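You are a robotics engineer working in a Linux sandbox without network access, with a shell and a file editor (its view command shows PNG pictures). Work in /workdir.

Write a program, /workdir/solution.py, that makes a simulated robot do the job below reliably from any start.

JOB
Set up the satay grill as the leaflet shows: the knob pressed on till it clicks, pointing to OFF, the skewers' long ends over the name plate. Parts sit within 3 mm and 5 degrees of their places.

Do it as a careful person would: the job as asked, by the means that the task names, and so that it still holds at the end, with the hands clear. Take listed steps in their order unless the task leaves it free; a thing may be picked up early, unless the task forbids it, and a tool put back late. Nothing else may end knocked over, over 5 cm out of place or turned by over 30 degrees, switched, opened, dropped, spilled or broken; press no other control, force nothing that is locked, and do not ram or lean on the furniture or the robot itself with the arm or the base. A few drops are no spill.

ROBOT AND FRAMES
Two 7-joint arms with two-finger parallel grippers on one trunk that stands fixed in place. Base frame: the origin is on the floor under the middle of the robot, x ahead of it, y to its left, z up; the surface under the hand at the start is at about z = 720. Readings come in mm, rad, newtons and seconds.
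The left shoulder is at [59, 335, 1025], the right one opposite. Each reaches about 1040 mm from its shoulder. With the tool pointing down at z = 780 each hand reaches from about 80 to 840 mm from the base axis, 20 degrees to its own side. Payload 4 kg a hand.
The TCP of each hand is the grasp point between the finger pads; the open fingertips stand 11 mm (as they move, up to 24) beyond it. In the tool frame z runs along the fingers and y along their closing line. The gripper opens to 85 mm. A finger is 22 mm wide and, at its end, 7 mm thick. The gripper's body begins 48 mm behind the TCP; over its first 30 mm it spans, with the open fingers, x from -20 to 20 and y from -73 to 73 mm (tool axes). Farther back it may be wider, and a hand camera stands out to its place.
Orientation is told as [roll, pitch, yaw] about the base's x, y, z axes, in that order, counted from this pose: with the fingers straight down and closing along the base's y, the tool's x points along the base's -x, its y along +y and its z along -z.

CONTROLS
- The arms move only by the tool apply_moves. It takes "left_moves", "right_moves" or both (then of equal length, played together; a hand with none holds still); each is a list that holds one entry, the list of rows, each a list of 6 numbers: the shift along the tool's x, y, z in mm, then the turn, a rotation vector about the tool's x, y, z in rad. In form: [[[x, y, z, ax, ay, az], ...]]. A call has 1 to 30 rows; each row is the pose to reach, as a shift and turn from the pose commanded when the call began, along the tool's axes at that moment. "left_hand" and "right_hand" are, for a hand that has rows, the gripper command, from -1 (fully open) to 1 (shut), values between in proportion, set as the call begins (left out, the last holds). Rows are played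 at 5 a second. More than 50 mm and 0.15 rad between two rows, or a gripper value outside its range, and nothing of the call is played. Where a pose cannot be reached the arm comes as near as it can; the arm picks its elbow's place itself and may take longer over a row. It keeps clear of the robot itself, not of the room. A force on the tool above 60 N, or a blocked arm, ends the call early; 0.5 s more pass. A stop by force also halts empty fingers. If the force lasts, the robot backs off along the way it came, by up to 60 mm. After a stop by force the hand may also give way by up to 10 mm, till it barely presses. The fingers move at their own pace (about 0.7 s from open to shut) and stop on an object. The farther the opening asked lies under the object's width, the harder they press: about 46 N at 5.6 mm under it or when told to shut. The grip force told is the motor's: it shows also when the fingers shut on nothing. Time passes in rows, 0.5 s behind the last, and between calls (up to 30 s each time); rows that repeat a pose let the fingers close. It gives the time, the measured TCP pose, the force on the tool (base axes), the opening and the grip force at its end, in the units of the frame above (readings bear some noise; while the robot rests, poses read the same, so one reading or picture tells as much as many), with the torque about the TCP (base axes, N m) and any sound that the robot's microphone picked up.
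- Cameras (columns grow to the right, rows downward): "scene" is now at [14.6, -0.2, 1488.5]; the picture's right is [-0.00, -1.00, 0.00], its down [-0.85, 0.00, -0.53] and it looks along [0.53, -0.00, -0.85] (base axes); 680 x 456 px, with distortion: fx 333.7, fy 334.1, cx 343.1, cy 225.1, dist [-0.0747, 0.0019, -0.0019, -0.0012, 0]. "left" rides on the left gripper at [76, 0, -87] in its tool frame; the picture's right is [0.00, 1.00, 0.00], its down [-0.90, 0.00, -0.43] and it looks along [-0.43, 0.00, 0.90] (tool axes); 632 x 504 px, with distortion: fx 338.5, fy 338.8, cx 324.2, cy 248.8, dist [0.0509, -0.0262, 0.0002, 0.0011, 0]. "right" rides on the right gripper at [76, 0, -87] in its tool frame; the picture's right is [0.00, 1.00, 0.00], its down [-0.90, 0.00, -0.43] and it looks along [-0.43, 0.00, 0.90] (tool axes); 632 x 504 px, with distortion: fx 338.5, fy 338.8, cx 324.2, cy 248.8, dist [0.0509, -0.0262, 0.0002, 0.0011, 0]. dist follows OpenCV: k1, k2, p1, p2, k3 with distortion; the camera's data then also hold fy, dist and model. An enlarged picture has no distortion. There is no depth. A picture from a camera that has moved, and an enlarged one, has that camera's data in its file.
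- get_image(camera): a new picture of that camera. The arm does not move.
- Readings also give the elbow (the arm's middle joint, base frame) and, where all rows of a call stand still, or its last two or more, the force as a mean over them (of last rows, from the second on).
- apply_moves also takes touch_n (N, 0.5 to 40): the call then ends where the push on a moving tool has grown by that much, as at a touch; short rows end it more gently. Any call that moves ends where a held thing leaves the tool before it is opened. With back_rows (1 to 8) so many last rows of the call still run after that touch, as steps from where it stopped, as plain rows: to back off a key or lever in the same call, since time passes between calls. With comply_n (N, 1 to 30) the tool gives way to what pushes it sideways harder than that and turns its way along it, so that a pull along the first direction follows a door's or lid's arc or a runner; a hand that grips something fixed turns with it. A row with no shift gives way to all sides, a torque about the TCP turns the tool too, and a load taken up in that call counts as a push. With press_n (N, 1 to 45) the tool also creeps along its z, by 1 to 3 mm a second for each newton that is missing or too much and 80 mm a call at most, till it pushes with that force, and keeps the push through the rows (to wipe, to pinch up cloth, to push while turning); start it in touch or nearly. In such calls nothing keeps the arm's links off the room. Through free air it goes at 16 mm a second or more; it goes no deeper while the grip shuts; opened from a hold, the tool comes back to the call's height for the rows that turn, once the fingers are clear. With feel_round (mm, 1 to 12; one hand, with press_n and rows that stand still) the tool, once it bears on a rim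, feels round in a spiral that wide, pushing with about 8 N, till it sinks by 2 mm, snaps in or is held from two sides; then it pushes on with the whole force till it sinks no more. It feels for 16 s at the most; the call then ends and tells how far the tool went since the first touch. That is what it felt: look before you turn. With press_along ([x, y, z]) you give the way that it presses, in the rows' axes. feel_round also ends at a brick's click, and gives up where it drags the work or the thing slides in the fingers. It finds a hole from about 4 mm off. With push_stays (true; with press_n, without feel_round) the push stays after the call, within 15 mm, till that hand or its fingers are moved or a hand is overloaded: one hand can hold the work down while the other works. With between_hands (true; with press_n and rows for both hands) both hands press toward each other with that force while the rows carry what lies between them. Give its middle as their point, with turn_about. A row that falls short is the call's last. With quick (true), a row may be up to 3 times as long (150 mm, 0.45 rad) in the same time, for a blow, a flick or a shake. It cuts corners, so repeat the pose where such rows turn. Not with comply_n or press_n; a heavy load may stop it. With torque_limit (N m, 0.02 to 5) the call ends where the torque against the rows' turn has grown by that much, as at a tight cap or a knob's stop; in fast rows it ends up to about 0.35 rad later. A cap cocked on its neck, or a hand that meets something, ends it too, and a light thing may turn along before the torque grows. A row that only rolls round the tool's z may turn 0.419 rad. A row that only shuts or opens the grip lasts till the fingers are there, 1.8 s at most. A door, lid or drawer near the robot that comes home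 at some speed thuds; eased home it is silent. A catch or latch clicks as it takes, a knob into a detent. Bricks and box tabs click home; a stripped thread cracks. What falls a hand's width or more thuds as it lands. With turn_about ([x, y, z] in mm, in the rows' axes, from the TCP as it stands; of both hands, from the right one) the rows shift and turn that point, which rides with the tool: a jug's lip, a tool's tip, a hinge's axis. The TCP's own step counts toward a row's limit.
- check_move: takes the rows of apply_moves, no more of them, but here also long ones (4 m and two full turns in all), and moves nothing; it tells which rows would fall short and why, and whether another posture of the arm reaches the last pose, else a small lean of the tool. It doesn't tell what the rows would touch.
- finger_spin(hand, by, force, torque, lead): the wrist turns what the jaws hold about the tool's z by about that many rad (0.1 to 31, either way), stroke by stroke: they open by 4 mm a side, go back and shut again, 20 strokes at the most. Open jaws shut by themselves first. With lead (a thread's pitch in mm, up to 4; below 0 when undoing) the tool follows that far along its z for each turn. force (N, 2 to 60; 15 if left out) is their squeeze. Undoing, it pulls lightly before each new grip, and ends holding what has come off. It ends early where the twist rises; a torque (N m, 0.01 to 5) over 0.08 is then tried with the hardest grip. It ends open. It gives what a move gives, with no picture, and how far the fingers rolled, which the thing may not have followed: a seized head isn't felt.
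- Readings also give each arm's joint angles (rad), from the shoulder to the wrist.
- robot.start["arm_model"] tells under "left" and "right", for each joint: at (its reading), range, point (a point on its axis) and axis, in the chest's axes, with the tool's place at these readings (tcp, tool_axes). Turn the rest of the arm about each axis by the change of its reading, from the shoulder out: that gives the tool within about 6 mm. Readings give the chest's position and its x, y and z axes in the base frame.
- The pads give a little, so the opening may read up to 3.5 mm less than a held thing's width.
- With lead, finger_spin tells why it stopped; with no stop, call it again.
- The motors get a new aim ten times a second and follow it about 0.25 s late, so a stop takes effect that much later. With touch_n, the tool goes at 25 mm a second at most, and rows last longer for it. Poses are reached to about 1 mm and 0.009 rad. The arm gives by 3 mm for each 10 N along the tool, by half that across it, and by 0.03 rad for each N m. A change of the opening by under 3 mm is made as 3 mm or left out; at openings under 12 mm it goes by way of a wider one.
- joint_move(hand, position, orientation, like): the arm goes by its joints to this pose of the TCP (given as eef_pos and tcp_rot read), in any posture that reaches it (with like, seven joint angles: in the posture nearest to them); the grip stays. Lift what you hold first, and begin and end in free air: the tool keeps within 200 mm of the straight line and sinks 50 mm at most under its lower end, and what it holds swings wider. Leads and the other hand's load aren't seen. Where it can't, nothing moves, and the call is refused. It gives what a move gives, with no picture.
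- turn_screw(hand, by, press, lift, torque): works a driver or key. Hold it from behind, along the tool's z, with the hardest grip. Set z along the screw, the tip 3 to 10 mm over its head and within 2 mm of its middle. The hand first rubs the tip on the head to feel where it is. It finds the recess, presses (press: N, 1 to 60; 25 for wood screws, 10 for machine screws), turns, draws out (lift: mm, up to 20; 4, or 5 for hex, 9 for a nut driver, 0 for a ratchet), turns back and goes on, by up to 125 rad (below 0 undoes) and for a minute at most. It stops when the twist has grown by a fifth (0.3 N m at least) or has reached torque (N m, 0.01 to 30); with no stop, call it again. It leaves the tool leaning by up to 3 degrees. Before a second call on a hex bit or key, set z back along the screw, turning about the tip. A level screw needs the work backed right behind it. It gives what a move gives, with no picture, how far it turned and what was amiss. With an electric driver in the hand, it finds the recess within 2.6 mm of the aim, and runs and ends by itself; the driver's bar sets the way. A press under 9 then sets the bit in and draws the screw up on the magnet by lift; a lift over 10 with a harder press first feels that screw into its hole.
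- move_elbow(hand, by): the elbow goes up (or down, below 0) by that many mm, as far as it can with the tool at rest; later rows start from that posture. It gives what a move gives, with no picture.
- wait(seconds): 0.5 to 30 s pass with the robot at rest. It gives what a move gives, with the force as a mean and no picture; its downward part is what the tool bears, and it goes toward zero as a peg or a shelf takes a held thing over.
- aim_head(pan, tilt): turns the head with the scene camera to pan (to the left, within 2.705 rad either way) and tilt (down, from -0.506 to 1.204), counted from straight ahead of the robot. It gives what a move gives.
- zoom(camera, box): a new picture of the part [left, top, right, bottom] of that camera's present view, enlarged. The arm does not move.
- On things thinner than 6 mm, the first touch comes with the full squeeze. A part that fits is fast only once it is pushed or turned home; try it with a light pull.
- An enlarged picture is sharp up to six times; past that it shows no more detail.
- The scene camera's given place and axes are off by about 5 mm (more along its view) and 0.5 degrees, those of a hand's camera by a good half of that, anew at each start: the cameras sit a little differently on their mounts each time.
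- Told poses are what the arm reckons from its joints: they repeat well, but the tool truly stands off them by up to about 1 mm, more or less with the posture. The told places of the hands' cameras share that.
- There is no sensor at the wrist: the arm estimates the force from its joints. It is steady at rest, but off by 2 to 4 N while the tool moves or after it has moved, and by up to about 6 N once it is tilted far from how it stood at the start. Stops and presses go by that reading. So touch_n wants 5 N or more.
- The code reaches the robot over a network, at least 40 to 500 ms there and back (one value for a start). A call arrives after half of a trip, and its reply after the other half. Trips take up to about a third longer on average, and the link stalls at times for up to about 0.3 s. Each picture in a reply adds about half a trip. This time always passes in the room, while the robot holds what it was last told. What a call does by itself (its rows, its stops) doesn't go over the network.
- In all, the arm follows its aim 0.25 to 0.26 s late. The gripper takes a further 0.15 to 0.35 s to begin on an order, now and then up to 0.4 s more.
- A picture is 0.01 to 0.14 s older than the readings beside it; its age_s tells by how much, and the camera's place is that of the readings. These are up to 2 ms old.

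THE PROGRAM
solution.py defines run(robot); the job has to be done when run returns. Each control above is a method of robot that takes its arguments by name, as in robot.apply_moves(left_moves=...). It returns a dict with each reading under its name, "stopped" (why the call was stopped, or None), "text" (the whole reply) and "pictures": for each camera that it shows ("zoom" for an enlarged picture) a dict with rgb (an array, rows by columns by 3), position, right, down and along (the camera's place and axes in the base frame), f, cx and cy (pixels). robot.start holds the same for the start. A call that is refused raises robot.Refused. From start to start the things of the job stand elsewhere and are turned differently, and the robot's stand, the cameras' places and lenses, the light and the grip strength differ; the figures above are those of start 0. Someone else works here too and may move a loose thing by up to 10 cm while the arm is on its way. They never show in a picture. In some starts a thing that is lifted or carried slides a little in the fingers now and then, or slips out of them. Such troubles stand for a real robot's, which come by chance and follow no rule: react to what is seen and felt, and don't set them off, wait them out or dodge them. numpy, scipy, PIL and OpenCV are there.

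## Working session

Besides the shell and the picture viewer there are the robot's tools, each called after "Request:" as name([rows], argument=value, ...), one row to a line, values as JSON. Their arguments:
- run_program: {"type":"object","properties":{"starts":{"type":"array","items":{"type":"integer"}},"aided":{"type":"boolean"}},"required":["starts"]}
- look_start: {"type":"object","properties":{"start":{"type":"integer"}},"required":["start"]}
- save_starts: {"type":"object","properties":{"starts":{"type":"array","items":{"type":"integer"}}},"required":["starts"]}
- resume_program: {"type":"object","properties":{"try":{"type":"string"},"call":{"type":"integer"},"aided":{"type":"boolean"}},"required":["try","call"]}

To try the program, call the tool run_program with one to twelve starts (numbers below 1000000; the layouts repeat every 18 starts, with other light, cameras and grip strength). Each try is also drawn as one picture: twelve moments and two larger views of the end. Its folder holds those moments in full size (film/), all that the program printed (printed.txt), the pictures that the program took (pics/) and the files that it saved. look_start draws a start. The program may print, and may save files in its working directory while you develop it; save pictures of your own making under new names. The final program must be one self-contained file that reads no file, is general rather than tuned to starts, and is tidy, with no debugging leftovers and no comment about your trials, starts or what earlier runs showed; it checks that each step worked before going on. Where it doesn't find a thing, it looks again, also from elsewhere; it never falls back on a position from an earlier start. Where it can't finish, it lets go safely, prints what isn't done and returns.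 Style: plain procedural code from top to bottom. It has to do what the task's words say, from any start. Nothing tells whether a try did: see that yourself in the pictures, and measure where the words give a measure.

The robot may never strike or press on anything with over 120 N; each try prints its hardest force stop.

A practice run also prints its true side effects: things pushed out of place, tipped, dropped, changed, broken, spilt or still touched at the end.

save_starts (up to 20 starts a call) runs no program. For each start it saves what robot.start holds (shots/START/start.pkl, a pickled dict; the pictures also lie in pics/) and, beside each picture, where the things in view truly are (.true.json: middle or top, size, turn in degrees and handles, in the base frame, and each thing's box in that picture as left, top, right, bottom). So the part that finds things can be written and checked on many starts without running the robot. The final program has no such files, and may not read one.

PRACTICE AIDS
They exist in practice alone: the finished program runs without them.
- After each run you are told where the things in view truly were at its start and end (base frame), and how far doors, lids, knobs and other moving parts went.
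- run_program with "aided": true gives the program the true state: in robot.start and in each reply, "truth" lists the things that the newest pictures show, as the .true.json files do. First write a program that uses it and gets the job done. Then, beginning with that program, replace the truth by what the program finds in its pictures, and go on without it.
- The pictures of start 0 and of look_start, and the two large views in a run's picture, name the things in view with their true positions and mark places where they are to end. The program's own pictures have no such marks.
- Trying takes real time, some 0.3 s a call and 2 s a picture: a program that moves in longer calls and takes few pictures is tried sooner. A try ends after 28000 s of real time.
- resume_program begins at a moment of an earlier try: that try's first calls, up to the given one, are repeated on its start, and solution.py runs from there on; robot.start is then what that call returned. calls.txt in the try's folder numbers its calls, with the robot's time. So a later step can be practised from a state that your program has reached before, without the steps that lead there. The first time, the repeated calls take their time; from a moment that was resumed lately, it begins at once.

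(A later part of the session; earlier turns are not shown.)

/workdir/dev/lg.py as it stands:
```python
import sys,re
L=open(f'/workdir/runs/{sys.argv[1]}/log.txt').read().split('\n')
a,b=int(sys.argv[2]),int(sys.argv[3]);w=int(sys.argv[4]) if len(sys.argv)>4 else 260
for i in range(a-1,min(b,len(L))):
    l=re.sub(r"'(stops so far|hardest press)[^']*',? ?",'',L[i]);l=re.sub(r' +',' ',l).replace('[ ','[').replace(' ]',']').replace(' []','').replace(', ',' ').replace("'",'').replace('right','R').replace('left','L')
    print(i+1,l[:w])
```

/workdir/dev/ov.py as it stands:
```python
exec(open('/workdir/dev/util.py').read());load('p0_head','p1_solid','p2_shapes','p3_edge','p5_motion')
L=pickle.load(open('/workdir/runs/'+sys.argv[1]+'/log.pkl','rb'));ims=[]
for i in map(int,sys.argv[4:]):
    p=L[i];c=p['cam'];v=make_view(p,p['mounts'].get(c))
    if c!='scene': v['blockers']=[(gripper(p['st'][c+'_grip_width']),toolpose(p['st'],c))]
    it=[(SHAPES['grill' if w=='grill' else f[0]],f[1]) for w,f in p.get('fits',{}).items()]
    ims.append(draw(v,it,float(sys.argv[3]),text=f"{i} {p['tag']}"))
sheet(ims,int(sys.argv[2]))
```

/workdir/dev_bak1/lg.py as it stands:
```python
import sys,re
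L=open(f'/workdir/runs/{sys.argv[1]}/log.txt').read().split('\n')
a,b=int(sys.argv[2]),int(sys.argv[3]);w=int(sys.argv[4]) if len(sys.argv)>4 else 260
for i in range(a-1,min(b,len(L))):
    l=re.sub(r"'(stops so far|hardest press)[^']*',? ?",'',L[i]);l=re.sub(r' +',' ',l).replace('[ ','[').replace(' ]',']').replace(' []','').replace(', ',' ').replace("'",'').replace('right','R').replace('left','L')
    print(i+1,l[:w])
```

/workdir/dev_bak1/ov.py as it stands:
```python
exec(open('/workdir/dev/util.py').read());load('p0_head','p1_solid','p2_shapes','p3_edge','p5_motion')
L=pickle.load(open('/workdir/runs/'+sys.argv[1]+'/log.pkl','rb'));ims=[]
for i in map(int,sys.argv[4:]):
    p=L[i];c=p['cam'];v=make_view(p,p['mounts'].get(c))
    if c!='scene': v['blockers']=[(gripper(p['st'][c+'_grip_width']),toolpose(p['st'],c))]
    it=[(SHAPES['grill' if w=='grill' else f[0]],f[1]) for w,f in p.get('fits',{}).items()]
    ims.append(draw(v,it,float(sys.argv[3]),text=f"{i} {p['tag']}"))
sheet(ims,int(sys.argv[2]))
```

```bash
cd /workdir; for s in 37 39 45; do n=$(grep -n "NOT lifted" runs/013_start$s/log.txt | head -1| cut -d: -f1); python3 dev/lg.py 013_start$s $((n-2)) $((n+5)) 330 | sed -E 's/rot \[[^]]*\] //; s/elb [^ ]* q \[[^]]*\]//' | cut -c1-210; echo; done; n=$(grep -n "Not done" runs/013_start46/log.txt | head -1| cut -d: -f1); python3 dev/lg.py 013_start46 $((n-24)) $((n-1)) 400 | sed -E 's/elb [^ ]* //' | cut -c1-250
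```

```text
164  [314.0] R n=5 {R_hand: 1.0} pos [745.4 -402.5 778.8] F [0.3 0.2 0.1] w 6.0 22.8  
165  [315.4] R n=11 {touch_n: 12} pos [745.7 -402.1 801.3] F [0.5 -0.2 -0.8] w 0.0 18.7  [stopped in row 5 (R hand): the held thing L the tool; the commanded pose is now the measured one]
166 tent NOT lifted #38
167  [317.4] R n=5 {R_hand: 0.65} pos [745.7 -402.2 801.0] F [0.4 -0.2 -0.8] w 14.7 0.2  
168  [320.0] R n=10 {touch_n: 15} pos [745.7 -401.9 843.4] F [-0.8 -0.7 -1.6] w 14.7 0.1  
169  [321.7] R n=5 {R_hand: -1.0} pos [751.3 -402.3 835.0] F [-0.7 -0.5 0.5] w 85.1 0.0  
170 tent found #39 0.6 [1.9 -0.64 0.49] [-0.19 0.03 -0.07] 
171 == tent located #39 [-212.9 -62.27 -57.51] [0.05 -0.01 -90.1] cpu 83.0

59  [130.5] R n=5 {R_hand: 1.0} pos [488.7 -425.6 766.5] F [0.6 -0.8 2.0] w 12.0 39.8  
60  [132.8] R n=11 {touch_n: 12} pos [488.5 -425.5 808.1] F [-0.9 0.1 -1.4] w 0.0 31.8  [stopped in row 10 (R hand): the held thing L the tool; the commanded pose is now the measured one]
61 liner NOT lifted #17
62  [135.0] R n=5 {R_hand: 0.51} pos [488.6 -425.5 808.1] F [-0.9 0.1 -1.4] w 20.8 0.0  
63  [137.7] R n=10 {touch_n: 15} pos [487.9 -425.4 850.9] F [1.6 0.5 -2.4] w 20.8 0.1  
64  [139.5] R n=5 {R_hand: -1.0} pos [507.1 -427.3 855.8] F [-1.0 -0.5 -0.8] w 84.8 0.1  
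65 liner found #18 0.84 [-0.4 -0.47 1.] [-0.31 0. 0.76] 
66 == liner located #18 [-420.16 95.6 -19.] [0.12 0.15 -92.53] cpu 56.1

128  [280.9] R n=5 {R_hand: 1.0} pos [346.6 -356.2 778.8] F [1.4 -3.2 0.3] w 6.0 47.5  
129  [283.1] R n=11 {touch_n: 12} pos [346.3 -356.9 811.3] F [1.2 -1.8 0.4] w 0.0 39.0  [stopped in row 8 (R hand): the held thing L the tool; the commanded pose is now the measured one]
130 tent NOT lifted #28
131  [285.4] R n=5 {R_hand: 0.65} pos [346.4 -356.9 811.4] F [1.3 -1.9 0.3] w 14.8 0.0  
132  [288.4] R n=10 {touch_n: 15} pos [346.2 -356.9 853.5] F [0.7 -2.3 -0.1] w 14.8 0.1  
133  [290.5] R n=5 {R_hand: -1.0} pos [351.0 -362.0 835.3] F [1.4 -2.3 1.1] w 85.2 0.1  
134 tent found #29 0.65 [-0.3 -0.88 0.96] [0.03 0.2 -1.25] 
135 == tent located #29 [-386.8 187.16 -57.04] [0.05 -0.02 -140.87] cpu 74.5

167  [324.4] joint_move R [600.5 -101.5 906.1] [600.3 -101.4 906.7] like [3.33 -0.79 2.81 1.18 0.24 1.21 0.84] [3.06 -0.98 2.08 1.19 0.82 1.4 0.48] [405.0 -345.0 1265.0]
168  [326.1] joint_move R [585.5 -136. 906.1] [584.9 -136.2 905.6] like [3.37 -0.71 2.99 1.3 0.11 1.14 0.7] [3.04 -0.83 2.32 1.31 0.61 1.24 0.34] [367.9 -344.1 1311.1]
169  [327.7] joint_move R [563.1 -187.7 906.1] [562.9 -188.0 906.6] like [3.36 -0.62 3.13 1.45 0. 1.07 0.45] [3.02 -0.69 2.54 1.46 0.41 1.11 0.12] [325.0 -344.2 1351.9]
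170  [329.6] joint_move R [540.7 -239.5 906.1] [540.6 -239.8 905.8] like [3.32 -0.56 3.21 1.57 -0.04 1.01 0.17] [2.91 -0.62 2.54 1.59 0.39 1.05 -0.21] [299.0 -370.0 1369.1]
171  [331.5] joint_move R [518.2 -291.2 906.1] [518.2 -291.5 905.6] like [3.26 -0.5 3.26 1.68 -0.07 0.97 -0.11] [2.77 -0.56 2.53 1.7 0.37 1. -0.51] [272.1 -393.8 1382.8]
172  [333.4] joint_move R [495.8 -343. 906.1] [495.4 -343.2 905.6] like [3.17 -0.45 3.31 1.76 -0.09 0.93 -0.38] [2.65 -0.51 2.54 1.78 0.35 0.96 -0.8] [245.0 -411.0 1394.0]
173  [335.2] joint_move R [473.4 -394.7 906.1] [473.1 -394.6 905.8] like [3.08 -0.42 3.34 1.82 -0.1 0.91 -0.65] [2.51 -0.47 2.55 1.84 0.32 0.93 -1.06] [221.2 -425.9 1402.0]
174  [336.7] joint_move R [465.9 -412. 845.3] [465.9 -411.9 844.8] like [2.96 -0.51 3.25 1.91 -0.07 0.72 -0.77] [2.51 -0.57 2.59 1.93 0.44 0.75 -1.26] [250.0 -449.2 1381.0]
175  [337.9] joint_move R [465.9 -412. 821.] [465.9 -411.4 821.0] like [2.9 -0.56 3.16 1.94 -0. 0.64 -0.83] [2.53 -0.61 2.62 1.95 0.48 0.69 -1.3] [265.9 -454.2 1369.7]
176  [339.5] R n=4 {} pos [465.8 -412.4 821.0] rot [0.0 0.009 2.049] F [0.4 -0.1 -0.6] w 6.1 52.6 q [2.52 -0.61 2.62 1.95 0.48 0.69 -1.29] 
177  [342.9] R n=19 {touch_n: 9} pos [466.0 -412.9 778.9] rot [0.0 0.009 2.049] F [0.9 -1.0 1.4] w 6.1 52.6 q [2.54 -0.71 2.64 1.98 0.61 0.6 -1.41] ["stopped in row 13 (R hand): the force on the tool changed by as much as was asked; the commanded pos
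178  [345.1] R n=5 {R_hand: 0.65} pos [466.0 -412.9 778.9] rot [0.0 0.009 2.049] F [1.0 -1.2 1.4] w 14.7 0.1 q [2.54 -0.71 2.64 1.98 0.61 0.6 -1.41] 
179  [347.9] R n=10 {touch_n: 15} pos [465.8 -412.1 820.6] rot [0.0 0.009 2.049] F [0.2 0.3 -0.7] w 14.7 0.2 q [2.48 -0.63 2.55 1.96 0.54 0.71 -1.36] 
180  [349.6] L n=4 {L_hand: -1.0} pos [329.8 349.9 999.9] rot [0.0 -0.002 1.569] F [-0.4 0.0 -0.5] w 85.3 0.1 q [-0.09 -0.03 -0.02 2.05 0. 1.12 1.65] 
181  [351.6] joint_move R [455.9 -404.3 834.] [455.7 -404.6 834.2] like [2.61 -0.55 2.74 1.97 0.34 0.68 -0.99] [2.56 -0.56 2.67 1.98 0.4 0.69 -1.04] [254.0 -436.0 1383.1]
182  [353.6] joint_move R [442.6 -393.3 851.5] [442.4 -393.5 851.1] like [2.68 -0.47 2.81 2. 0.24 0.7 -0.65] [2.61 -0.48 2.72 2.01 0.31 0.7 -0.72] [236.0 -414.0 1397.9]
183  [355.4] joint_move R [429.4 -382.4 868.9] [429.4 -382.2 869.2] like [2.71 -0.41 2.84 2.03 0.18 0.73 -0.36] [2.63 -0.42 2.73 2.03 0.25 0.73 -0.43] [215.0 -398.2 1410.0]
184  [357.2] joint_move R [416.1 -371.4 886.4] [416.2 -371.1 886.0] like [2.73 -0.35 2.84 2.05 0.15 0.77 -0.09] [2.63 -0.36 2.71 2.05 0.22 0.77 -0.17] [194.9 -386.1 1420.1]
185  [359.3] joint_move R [396.3 -354.9 912.6] [396.5 -354.9 912.1] like [2.73 -0.25 2.82 2.07 0.11 0.83 0.29] [2.61 -0.27 2.66 2.07 0.18 0.84 0.22] [162.1 -370.2 1430.7]
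186  [361.4] joint_move R [376.4 -338.4 938.8] [376.5 -338.6 938.8] like [2.71 -0.16 2.77 2.08 0.08 0.91 0.67] [2.57 -0.17 2.6 2.09 0.11 0.91 0.63] [127.0 -352.0 1440.1]
187  [363.6] joint_move R [356.5 -322. 965.1] [356.1 -322.0 964.5] like [2.69 -0.07 2.72 2.08 0.04 1. 1.06] [2.48 -0.07 2.49 2.09 0.06 1. 1.03] [92.1 -332.9 1445.0]
188  [365.8] joint_move R [336.6 -305.5 991.3] [336.4 -305.6 991.3] like [2.69 0.02 2.69 2.07 -0.01 1.09 1.45] [2.42 0.04 2.44 2.08 -0.02 1.09 1.46] [55.9 -304.9 1445.2]
189  [367.1] joint_move R [330. -300. 1000.] [329.8 -300.0 1000.0] like [2.71 0.05 2.7 2.06 -0.02 1.13 1.58] [2.54 0.06 2.55 2.07 -0.04 1.12 1.59] [44.9 -299.0 1443.9]
190  [369.2] R n=4 {R_hand: -1.0} pos [330.3 -300.2 999.8] rot [-0.007 0.005 -1.567] F [0.6 0.2 0.3] w 85.3 0.1 q [2.54 0.05 2.55 2.06 -0.04 1.13 1.6] 
```

```bash
cd /workdir; n=$(grep -n "rail MOVED or unsure 52" runs/013_start45/log.txt | head -1| cut -d: -f1); python3 dev/lg.py 013_start45 $((n-22)) $((n)) 500 | sed -E 's/elb [^ ]* q \[[^]]*\]//' | cut -c1-270; python3 dev/ov.py 013_start45 3 0.85 48 49 50 51 52 53
```

```text
237  [499.3] R n=6 {R_hand: -1.0} pos [596.2 -32.7 954.7] rot [0.002 -0.003 -1.572] F [-0.9 -1.7 -0.7] w 85.2 0.0  
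238 rail found #48 0.46 [0.44 -0.9 -0.15] [-0. -0.02 -0.13] 
239 == rail located #48 [0.34 -0.96 0.69] [-0.01 -0.02 -0.11] cpu 97.0
240 rail grill #48 [-0.39 0.19 0.16] [-0. 0. 0.06] [0.57 3398.87]
241  [517.1] R n=9 {R_hand: -1.0} pos [393.9 -7.3 864.6] rot [0.281 -0.002 -1.574] F [-0.3 -1.2 0.1] w 85.2 0.0  
242 rail found #49 0.46 [0.36 -0.77 -0.03] [0.05 0.03 -0.26] 
243 == rail located #49 [-24.12 -46.85 -84.72] [0.03 0.01 0.04] cpu 111.1
244 rail plan #49 (np.float64(63.3) [421.11 -31.33 763.3] [12.57 -12.62 -89.69] 17)
245  [535.4] R n=5 {R_hand: 0.6} pos [393.6 -7.4 864.6] rot [0.281 -0.002 -1.574] F [0.8 -1.7 0.6] w 17.2 0.1  
246  [537.6] R n=6 {R_hand: 0.6} pos [408.8 -31.0 803.9] rot [0.281 -0.002 -1.574] F [0.6 -1.5 2.3] w 17.2 0.0  
247 rail hover #50 [0.32 0.35 0.18] [0.02 -0. -0.05] 0.5 1.09 
248  [540.6] R n=6 {touch_n: 12} pos [413.9 -31.5 786.8] rot [0.281 -0.002 -1.574] F [-0.4 -0.5 2.6] w 17.2 0.1  
249  [542.2] R n=3 {touch_n: 12} pos [415.0 -31.2 787.0] rot [0.281 -0.002 -1.574] F [-0.1 -1.0 2.6] w 17.2 0.0  
250  [544.9] R n=9 {touch_n: 9} pos [421.9 -31.3 763.9] rot [0.281 -0.002 -1.574] F [1.1 -2.9 3.4] w 17.2 0.1  
251  [547.4] R n=5 {R_hand: 1.0} pos [421.9 -30.9 764.7] rot [0.281 0.0 -1.574] F [-0.1 -1.4 3.4] w 10.0 49.0  
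252  [550.5] R n=11 {touch_n: 12} pos [421.8 -31.7 806.0] rot [0.281 -0.002 -1.574] F [0.9 -1.1 -2.4] w 10.0 48.6  
253 rail held #51 [-0.23 0.21 0.6] [0. -0.17 -0.31] [0.75 0.71 0.71] 
254  [553.5] R n=15 {} pos [421.3 -31.1 872.5] rot [0.279 0.0 -1.574] F [0.8 -1.4 0.3] w 0.0 38.2  [stopped in row 4 (R hand): the held thing L the tool; the commanded pose is now the measured one]
255  [555.8] R n=5 {R_hand: 0.55} pos [421.5 -31.0 872.7] rot [0.281 -0.002 -1.574] F [0.8 -1.3 0.7] w 18.8 0.0  
256  [558.8] R n=10 {touch_n: 15} pos [410.2 -31.3 912.5] rot [0.281 -0.002 -1.574] F [1.3 -1.1 -0.1] w 18.8 0.0  
257  [571.0] R n=6 {R_hand: -1.0} pos [392.5 -7.9 862.8] rot [0.277 -0.002 -1.576] F [1.0 -2.9 1.5] w 85.2 0.1  
258 rail found #52 0.23 [12.6 39.08 103.1] [-0.17 -25.02 -178.05] 
259 rail MOVED or unsure 52 0.23 [12.6 39.08 103.1] [-0.17 -25.02 -178.05]
```

View /workdir/pics/m.png

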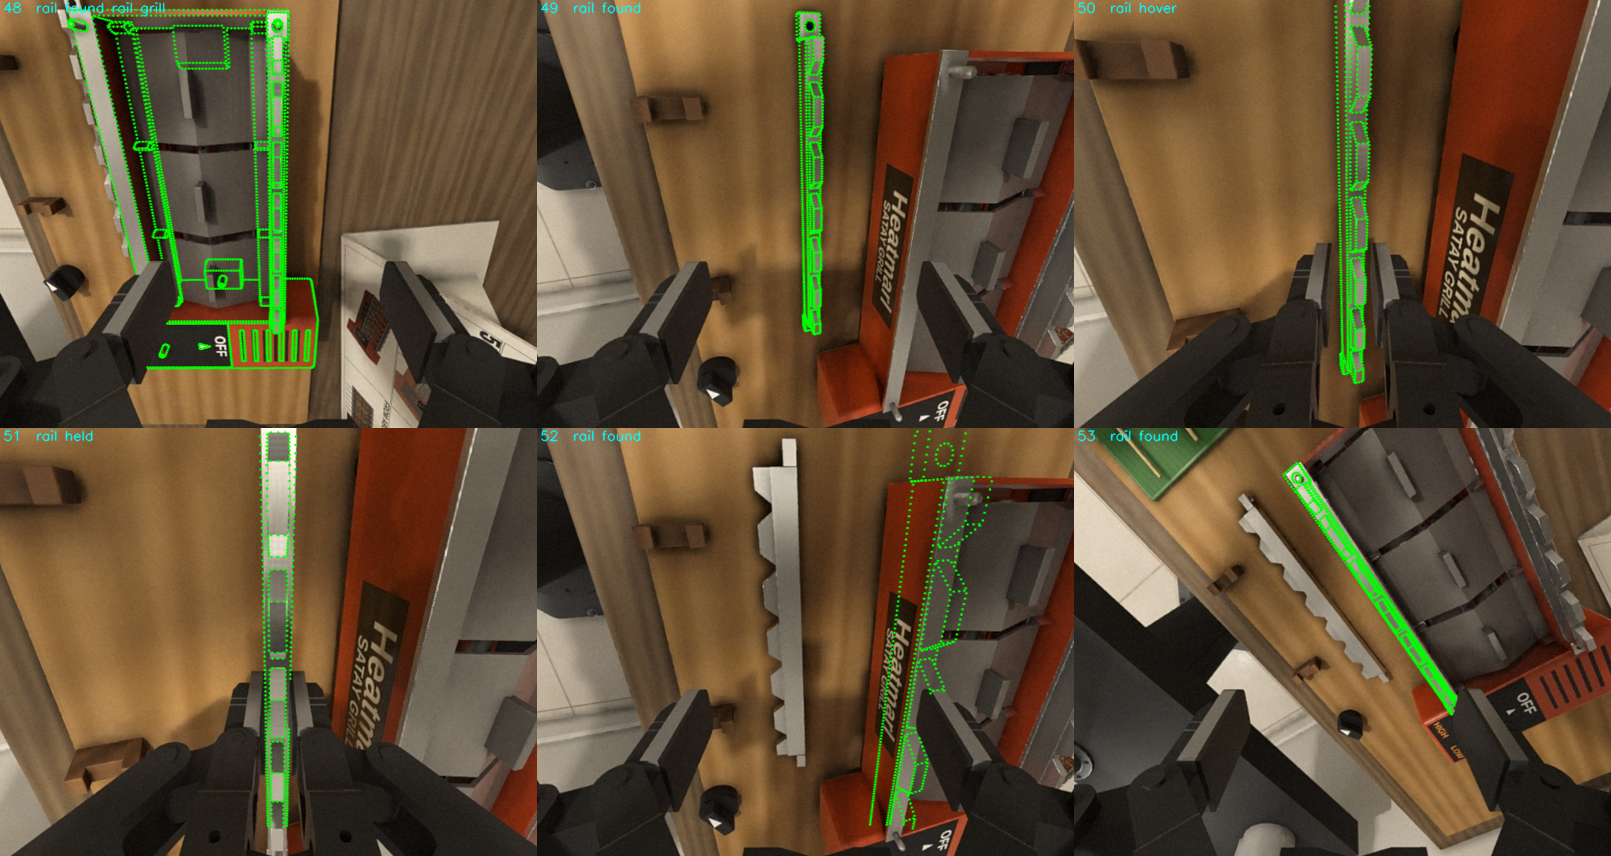

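```bash
cd /workdir; ls; ls dev; cat b_dev.sh b_final.sh; wc -l dev/p*.py
```

```text
__pycache__
b_aided.sh
b_dev.sh
b_final.sh
dev
dev_bak1
mont.py
pics
runs
shots
solution.py
start0
tab.py
base.py
c1.py
c2.py
c3.py
ev.py
f1.py
f2.py
f3.py
f4.py
fitpar.py
g1.py
g2.py
h1.py
k1.py
k2.py
k3.py
lg.py
models_p.py
old_p3_edge.py
ov.py
p0_head.py
p1_solid.py
p2_shapes.py
p3_edge.py
p4_search.py
p5_motion.py
p6_calib.py
p7_plan.py
p8_flow.py
s0.py
s1.py
s2.py
s3.py
s4.py
s5.py
s6.py
s7.py
show.py
state.pkl
t.py
tri.py
util.py
x_aided.py
x_debug.py
x_flow1.py
x_track.py
cd /workdir; cat dev/p0_head.py dev/p1_solid.py dev/p2_shapes.py dev/p3_edge.py dev/p4_search.py dev/p5_motion.py dev/p6_calib.py dev/p7_plan.py dev/p8_flow.py dev/x_debug.py > solution.py; python3 -m py_compile solution.py
cd /workdir; cat dev/p0_head.py dev/p1_solid.py dev/p2_shapes.py dev/p3_edge.py dev/p4_search.py dev/p5_motion.py dev/p6_calib.py dev/p7_plan.py dev/p8_flow.py | grep -v -E '^\s*note\(' > solution.py; python3 -m py_compile solution.py
   60 dev/p0_head.py
  126 dev/p1_solid.py
  121 dev/p2_shapes.py
  192 dev/p3_edge.py
  217 dev/p4_search.py
  294 dev/p5_motion.py
   81 dev/p6_calib.py
  166 dev/p7_plan.py
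  221 dev/p8_flow.py
 1478 total
```

```bash
cd /workdir; cat dev/p0_head.py dev/p1_solid.py dev/p2_shapes.py
```

```text
import functools
import itertools
import re

import numpy as np
import cv2
from scipy.ndimage import grey_dilation
from scipy.optimize import least_squares
from scipy.spatial.transform import Rotation


# ---------------------------------------------------------------- geometry

def turn(axis, degrees):
    axis = np.eye(3)['xyz'.index(axis)] if isinstance(axis, str) else unit(axis)
    return Rotation.from_rotvec(axis * np.radians(degrees)).as_matrix()


def unit(v):
    v = np.asarray(v, float)
    return v / np.maximum(np.linalg.norm(v, axis=-1, keepdims=True), 1e-12)


def frame(place=(0, 0, 0), axes=None):
    pose = np.eye(4)
    pose[:3, 3] = place
    if axes is not None:
        pose[:3, :3] = axes
    return pose


def inverse(pose):
    return frame(-pose[:3, :3].T @ pose[:3, 3], pose[:3, :3].T)


def carry(pose, points):
    return np.asarray(points, float) @ pose[:3, :3].T + pose[:3, 3]


def shifted(pose, by):
    return frame(pose[:3, 3] + by, pose[:3, :3])


def nudged(pose, step):
    """The pose shifted by step[:3] and turned about its own origin by the rotation vector step[3:]."""
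    return frame(pose[:3, 3] + step[:3], Rotation.from_rotvec(step[3:]).as_matrix() @ pose[:3, :3])


def difference(pose, origin):
    """The step that nudges origin into pose."""
    spin = Rotation.from_matrix(pose[:3, :3] @ origin[:3, :3].T).as_rotvec()
    return np.r_[pose[:3, 3] - origin[:3, 3], spin]


def heading(pose):
    return np.degrees(np.arctan2(pose[1, 0], pose[0, 0]))


def angle_between(a, b):
    return np.degrees(np.arccos(np.clip(unit(a) @ unit(b), -1, 1)))


# ---------------------------------------------------------------- building shapes from convex solids

def loft(rings, paint=None, hides=True, traced=True):
    """A convex solid through rings of equally many corners: its face planes and its edges with their two faces."""
    rings = np.asarray(rings, float)
    middle = rings.mean((0, 1))

    def planes_of(faces):
        centre = faces.mean(-2, keepdims=True)
        normal = unit(np.cross(faces - centre, np.roll(faces, -1, -2) - centre).sum(-2))
        normal *= np.sign((normal * (centre[..., 0, :] - middle)).sum(-1, keepdims=True))
        return np.concatenate([normal, -(normal * centre[..., 0, :]).sum(-1, keepdims=True)], -1)

    before = np.roll(rings, 1, 1)
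    sides = planes_of(np.stack([before[:-1], rings[:-1], rings[1:], before[1:]], 2))
    caps = planes_of(rings[[0, -1]])
    bands = np.concatenate([caps[:1, None] + 0 * sides[:1], sides, caps[1:, None] + 0 * sides[:1]])[..., :3]
    round_edges = np.stack([before, rings, bands[:-1], bands[1:]], 2)
    long_edges = np.stack([rings[:-1], rings[1:], bands[1:-1], np.roll(bands[1:-1], -1, 1)], 2)
    return dict(planes=np.concatenate([caps, sides.reshape(-1, 4)]), corners=rings.reshape(-1, 3),
                edges=np.concatenate([round_edges, long_edges]).reshape(-1, 4, 3), paint=paint, hides=hides, traced=traced)


def ring(outline, axis, at):
    return np.insert(np.asarray(outline, float), 'xyz'.index(axis), at, axis=1)


def prism(outline, axis, start, end, **more):
    return loft([ring(outline, axis, start), ring(outline, axis, end)], **more)


def rectangle(xs, ys, radius=0):
    """An outline, with rounded corners if a radius is given."""
    (x0, x1), (y0, y1) = sorted(xs), sorted(ys)
    centres = [(x1 - radius, y1 - radius), (x0 + radius, y1 - radius), (x0 + radius, y0 + radius), (x1 - radius, y0 + radius)]
    angles = np.radians([0, 30, 60, 90] if radius else [0])
    return np.array([(x + radius * np.cos(a + k * np.pi / 2), y + radius * np.sin(a + k * np.pi / 2))
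                     for k, (x, y) in enumerate(centres) for a in angles])


def circle(x, y, radius, n):
    angles = np.arange(n) * 2 * np.pi / n
    return np.c_[x + radius * np.cos(angles), y + radius * np.sin(angles)]


def block(xs, ys, zs, **more):
    return prism(rectangle(xs, ys), 'z', *zs, **more)


def rounded_block(xs, ys, zs, radius, **more):
    """A block whose upright and top edges are rounded."""
    rings = [ring(rectangle(xs, ys, radius), 'z', zs[0])]
    for a in np.radians([0, 30, 60, 85]):
        inset = radius * (1 - np.cos(a))
        outline = rectangle((xs[0] + inset, xs[1] - inset), (ys[0] + inset, ys[1] - inset), radius - inset)
        rings.append(ring(outline, 'z', zs[1] - radius * (1 - np.sin(a))))
    return loft(rings, **more)


def round_solid(axis, centre, profile, n, **more):
    """A solid of revolution; the profile lists (place along the axis, radius)."""
    return loft([ring(circle(*centre, radius, n), axis, at) for at, radius in profile], **more)


def mark(outline, z, paint=None):
    """A flat printed figure or the mouth of a hole, facing up."""
    corners = ring(outline, 'z', z)
    edges = [[a, b, (0, 0, 1), (0, 0, 1)] for a, b in zip(np.roll(corners, 1, 0), corners)]
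    return dict(planes=None, edges=np.array(edges, float), corners=corners, paint=paint, hides=False, traced=True)


def points_along(edges, spacing):
    """Evenly spaced points on the edges: each point's edge, its place and the length that it stands for."""
    length = np.linalg.norm(edges[:, 1] - edges[:, 0], axis=1)
    counts = np.where(length > 0.3, np.ceil(length / spacing), 0).astype(int)
    index = np.repeat(np.arange(len(edges)), counts)
    part = (np.arange(len(index)) - np.repeat(np.cumsum(counts) - counts, counts) + 0.5) / counts[index]
    return index, edges[index, 0] + part[:, None] * (edges[index, 1] - edges[index, 0]), length[index] / counts[index]


def shape(solids, spacing):
    """Solids joined into one shape, with points along those edges that can show in a picture."""
    edges = np.concatenate([s['edges'] for s in solids if s['traced']])
    owner = np.concatenate([[i] * len(s['edges']) for i, s in enumerate(solids) if s['traced']])
    index, points, length = points_along(edges, spacing)
    keep = np.ones(len(index), bool)
    for i, solid in enumerate(solids):
        if solid['hides']:
            normals = solid['planes'][:, :3].T
            heights = points @ normals + solid['planes'][:, 3]
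            flush = (np.abs(heights) < 0.02) & (np.maximum(edges[index, 2] @ normals, edges[index, 3] @ normals) > 0.98)
            outside = heights.max(1)
            keep &= (owner[index] == i) | (outside > 0.02) | ((outside > -0.05) & ~flush.any(1))
    index = index[keep]
    a, b = edges[index, 2], edges[index, 3]
    printed = np.array([s['planes'] is None for s in solids])[owner[index]]
    bodies = [s for s in solids if s['hides']]
    hull = np.concatenate([np.r_[s['corners'], points_along(s['edges'], 4 * spacing)[1]] for s in bodies])
    hull = hull[np.unique(np.round(hull / spacing), axis=0, return_index=True)[1]]
    return dict(points=points[keep], along=unit(edges[index, 1] - edges[index, 0]), faces=(a, b),
                length=length[keep], sharp=printed | ((a * b).sum(1) < 0.8), solids=solids,
                planes=np.concatenate([s['planes'] for s in bodies]).astype(np.float32),
                starts=np.cumsum([0] + [len(s['planes']) for s in bodies[:-1]]),
                hull=hull, box=np.array([hull.min(0), hull.max(0)]), radius=np.linalg.norm(hull, axis=1).max())


def distances(model, pose, points, within=25):
    """About how far each point is from the shape (below 0: inside), up to a limit."""
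    points = carry(inverse(pose), points)
    near = ((points > model['box'][0] - within) & (points < model['box'][1] + within)).all(1)
    result = np.full(len(points), float(within))
    if near.any():
        heights = points[near].astype(np.float32) @ model['planes'][:, :3].T + model['planes'][:, 3]
        result[near] = np.minimum(np.maximum.reduceat(heights, model['starts'], axis=1).min(1), within)
    return result


def clearance(model, pose, others):
    """The least gap between a shape and some others, each given with its pose."""
    points = carry(pose, model['hull'])
    gap = 25
    for other, where in others:
        gap = min(gap, distances(other, where, points).min(), distances(model, pose, carry(where, other['hull'])).min())
    return gap


# ---------------------------------------------------------------- the kit, in mm
# Grill frame: the middle of the firebox, on the board; x from the name plate to the back, y away from the console.
# Part frames: x along the part's grip, z up as the part is fitted.

BOARD_LEVEL = 735
WALL = -516
TABLE = (-255, 470), (WALL, 480), (-60, -15)
BOARD = (-215, 115), (-466, 414), (-15, 0)
PLATTER = (-205, 105), (200, 410), (0, 4)


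def grill_shape():
    solids = [rounded_block((-104.5, 104.5), (-210.8, -133.5), (13.5, 80), 4.4, paint='red'),
              mark(rectangle((-99.5, 10), (-205.9, -138.3)), 80.1, paint='black'),
              mark([(-23.2, -176.6), (-11.2, -172.2), (-23.2, -167.8)], 80.2),
              round_solid('z', (-60, -172.2), [(80, 3), (90, 3), (92, 2)], 12),
              round_solid('z', (0, -115), [(36, 4), (45, 4), (48, 2.5)], 12),
              block((-55, 55), (-130, 130), (12, 20))]
    solids += [mark(rectangle((x, x + 3.9), (-195.9, -148.2)), 80.1) for x in 22.1 + 14.05 * np.arange(6)]
    for s in (-1, 1):
        solids += [block((-55, 55), (s * 130, s * 133), (12, 85)),
                   block((s * 55, s * 58), (-133, 133), (12, 82.5)),
                   block((s * 55, s * 69), (-133, 133), (82.5, 85), paint='steel'),
                   block((s * 43, s * 55), (-130, 130), (55.3, 58)),
                   prism([(s * 130, 20), (s * 100, 20), (s * 100, 28.5), (s * 104.2, 36), (s * 130, 36)], 'x', -20, 20),
                   block((s * 40.5, s * 46), (-100, 100), (20, 28), traced=False),
                   block((s * 9, s * 14), (110, 122), (36, 55), traced=False)]
        solids += [prism([(y - 3, 58), (y + 3, 58), (y + 3, 62), (y, 68), (y - 3, 62)], 'x', s * 44, s * 55)
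                   for y in (-126, -42, 42, 126)]
        solids += [round_solid('z', (s * 62, y), [(85, 2.5), (96, 2.5), (98, 1.5)], 12) for y in (-124.1, 124.1)]
    return shape(solids, 3)


def bench_shape():
    """What the hands keep off: board, table, platter, burner rests, the wall beside them and the leaflet behind."""
    solids = [block(*TABLE), block(*BOARD), block(*PLATTER),
              block((-500, 500), (-600, WALL), (-60, 900)),
              prism([(118, -15), (230, 300), (400, 300), (400, -15)], 'y', WALL, 130)]
    solids += [block((-196 + s * 9, -196 + s * 18), (y - 6, y + 6), (0, 23)) for s in (-1, 1) for y in (-36, 104)]
    return shape(solids, 6)


def liner_shape():
    solids = [loft([ring(rectangle((-98, 98), (-38, 38), 5.8), 'z', 0), ring(rectangle((-99.1, 99.1), (-39.1, 39.1), 5.8), 'z', 10.1)], hides=False),
              rounded_block((-39.4, 39.4), (-5.9, 5.9), (1.5, 17.8), 1, paint='steel'),
              block((-96, 96), (-36, 36), (0.2, 1.5), paint='steel', traced=False)]
    for s in (-1, 1):
        solids += [block((-94, 94), (s * 37, s * 37.8), (0.2, 9.5), traced=False),
                   block((s * 97, s * 97.8), (-34, 34), (0.2, 9.5), traced=False)]
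    return shape(solids, 2)


def burner_shape():
    solids = [round_solid('x', (0, 0), [(-123.3, 8), (113, 8)], 24, paint='steel'),
              round_solid('z', (115, 0), [(-13.9, 9.45), (6.5, 9.45), (7.5, 9), (8, 8)], 24, paint='brass')]
    solids += [mark(circle(x, 0, 1.3, 6), 8.1) for x in 95.1 - 7.51 * np.arange(27)]
    return shape(solids, 2)


def tent_shape():
    solids = [rounded_block((-16, 16), (-3, 3), (15, 32), 1, paint='steel')]
    for s in (-1, 1):
        solids += [block((-38.1, 38.1), (s * 42, s * 54.1), (0, 2.1), paint='steel'),
                   prism([(0, 14.7), (s * 42, 0), (s * 42, 2.1), (0, 16.8)], 'x', -38.1, 38.1, paint='steel')]
    return shape(solids, 2)


def rail_shape():
    solids = [block((-117, 117), (-5, 5), (0, 16), paint='steel')]
    solids += [prism([(x - 16.9, 16), (x + 16.9, 16), (x + 9.1, 26), (x - 9.1, 26)], 'y', -3, 3, paint='steel') for x in range(-76, 77, 38)]
    for s in (-1, 1):
        solids += [block((s * 117, s * 131), (-6.45, 6.45), (0, 7.7)),
                   mark(circle(s * 124.1, 0, 3.15, 14), 7.75),
                   prism([(s * 97.2, 16), (s * 117, 16), (s * 117, 26), (s * 105, 26)], 'y', -3, 3, paint='steel')]
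    return shape(solids, 2)


def knob_shape():
    return shape([round_solid('z', (0, 0), [(0, 18), (13, 18)], 32, paint='black'),
                  rounded_block((-17.5, 17.5), (-5.95, 5.95), (12, 28), 2, paint='black'),
                  mark([(1.8, -3.9), (16.5, 0), (1.8, 3.9)], 28.4, paint='white')], 1)


def skewer_shape():
    """The origin is the middle of the meat; the long end points along x."""
    return shape([round_solid('x', (0, 0), [(-76.5, 0.3), (-67, 1.75), (115.2, 1.75)], 12, paint='bamboo'),
                  round_solid('x', (0, 0), [(-43, 4), (-38, 8.5), (32, 8.5), (43, 3)], 12, paint='meat', traced=False)], 2)


def fingertip(opening):
    """How far the fingertips stand beyond the TCP."""
    return np.sqrt(57.15 ** 2 - (opening / 2 - 5.8) ** 2) - 32.4


@functools.lru_cache(maxsize=None)
def hand_shape(opening):
    """The gripper with its linkage, camera and wrist, in the tool frame."""
    tip, y = fingertip(opening), opening / 2
    swing = np.arcsin(36.7 / 57.15) - np.arcsin((y - 5.8) / 57.15)
    knuckle = np.array([30.6, -82.8]) + 31.8 * np.array([np.cos(swing - 0.13), np.sin(swing - 0.13)])
    joint = np.array([y + 25.7, tip - 51.2])
    out = 7 * unit((joint - knuckle)[::-1] * (1, -1))
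    link = [joint + out, joint + (0, 7), (y, tip - 46), (12, -83), (31, -92), knuckle - (0, 7), knuckle + (6, -3), knuckle + out]
    link = cv2.convexHull(np.array(link, np.float32))[:, 0]
    solids = [prism([(-20, -48), (20, -48), (40, -80), (-40, -80)], 'x', -15, 15, traced=False),
              block((-38, 38), (-43, 43), (-140, -80), traced=False),
              block((62, 94), (-16, 16), (-120, -80), traced=False),
              block((0, 90), (-48, 48), (-195, -155), traced=False),
              round_solid('z', (0, 0), [(-340, 47), (-140, 47)], 8, traced=False)]
    for s in (-1, 1):
        solids += [prism(rectangle((-10.7, 10.7), (tip - 39.7, tip), 4), 'y', s * y, s * (y + 6.75)),
                   prism([(s * (y + 6.8), tip - 6), (s * (y + 12.5), tip - 8), (s * (y + 14.5), tip - 44), (s * (y + 6.8), tip - 44)], 'x', -7.5, 7.5, traced=False),
                   prism(link * (s, 1), 'x', -13, 13, traced=False),
                   prism([(s * (y + 1), tip - 52), (s * (y + 14), tip - 47), (s * 19, -76), (s * 6, -80)], 'x', -19.5, 19.5, traced=False)]
    return shape(solids, 1.5)


SHAPES = dict(grill=grill_shape(), bench=bench_shape(), liner=liner_shape(), burner=burner_shape(), tent=tent_shape(),
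              rail=rail_shape(), knob=knob_shape(), skewer=skewer_shape())
```

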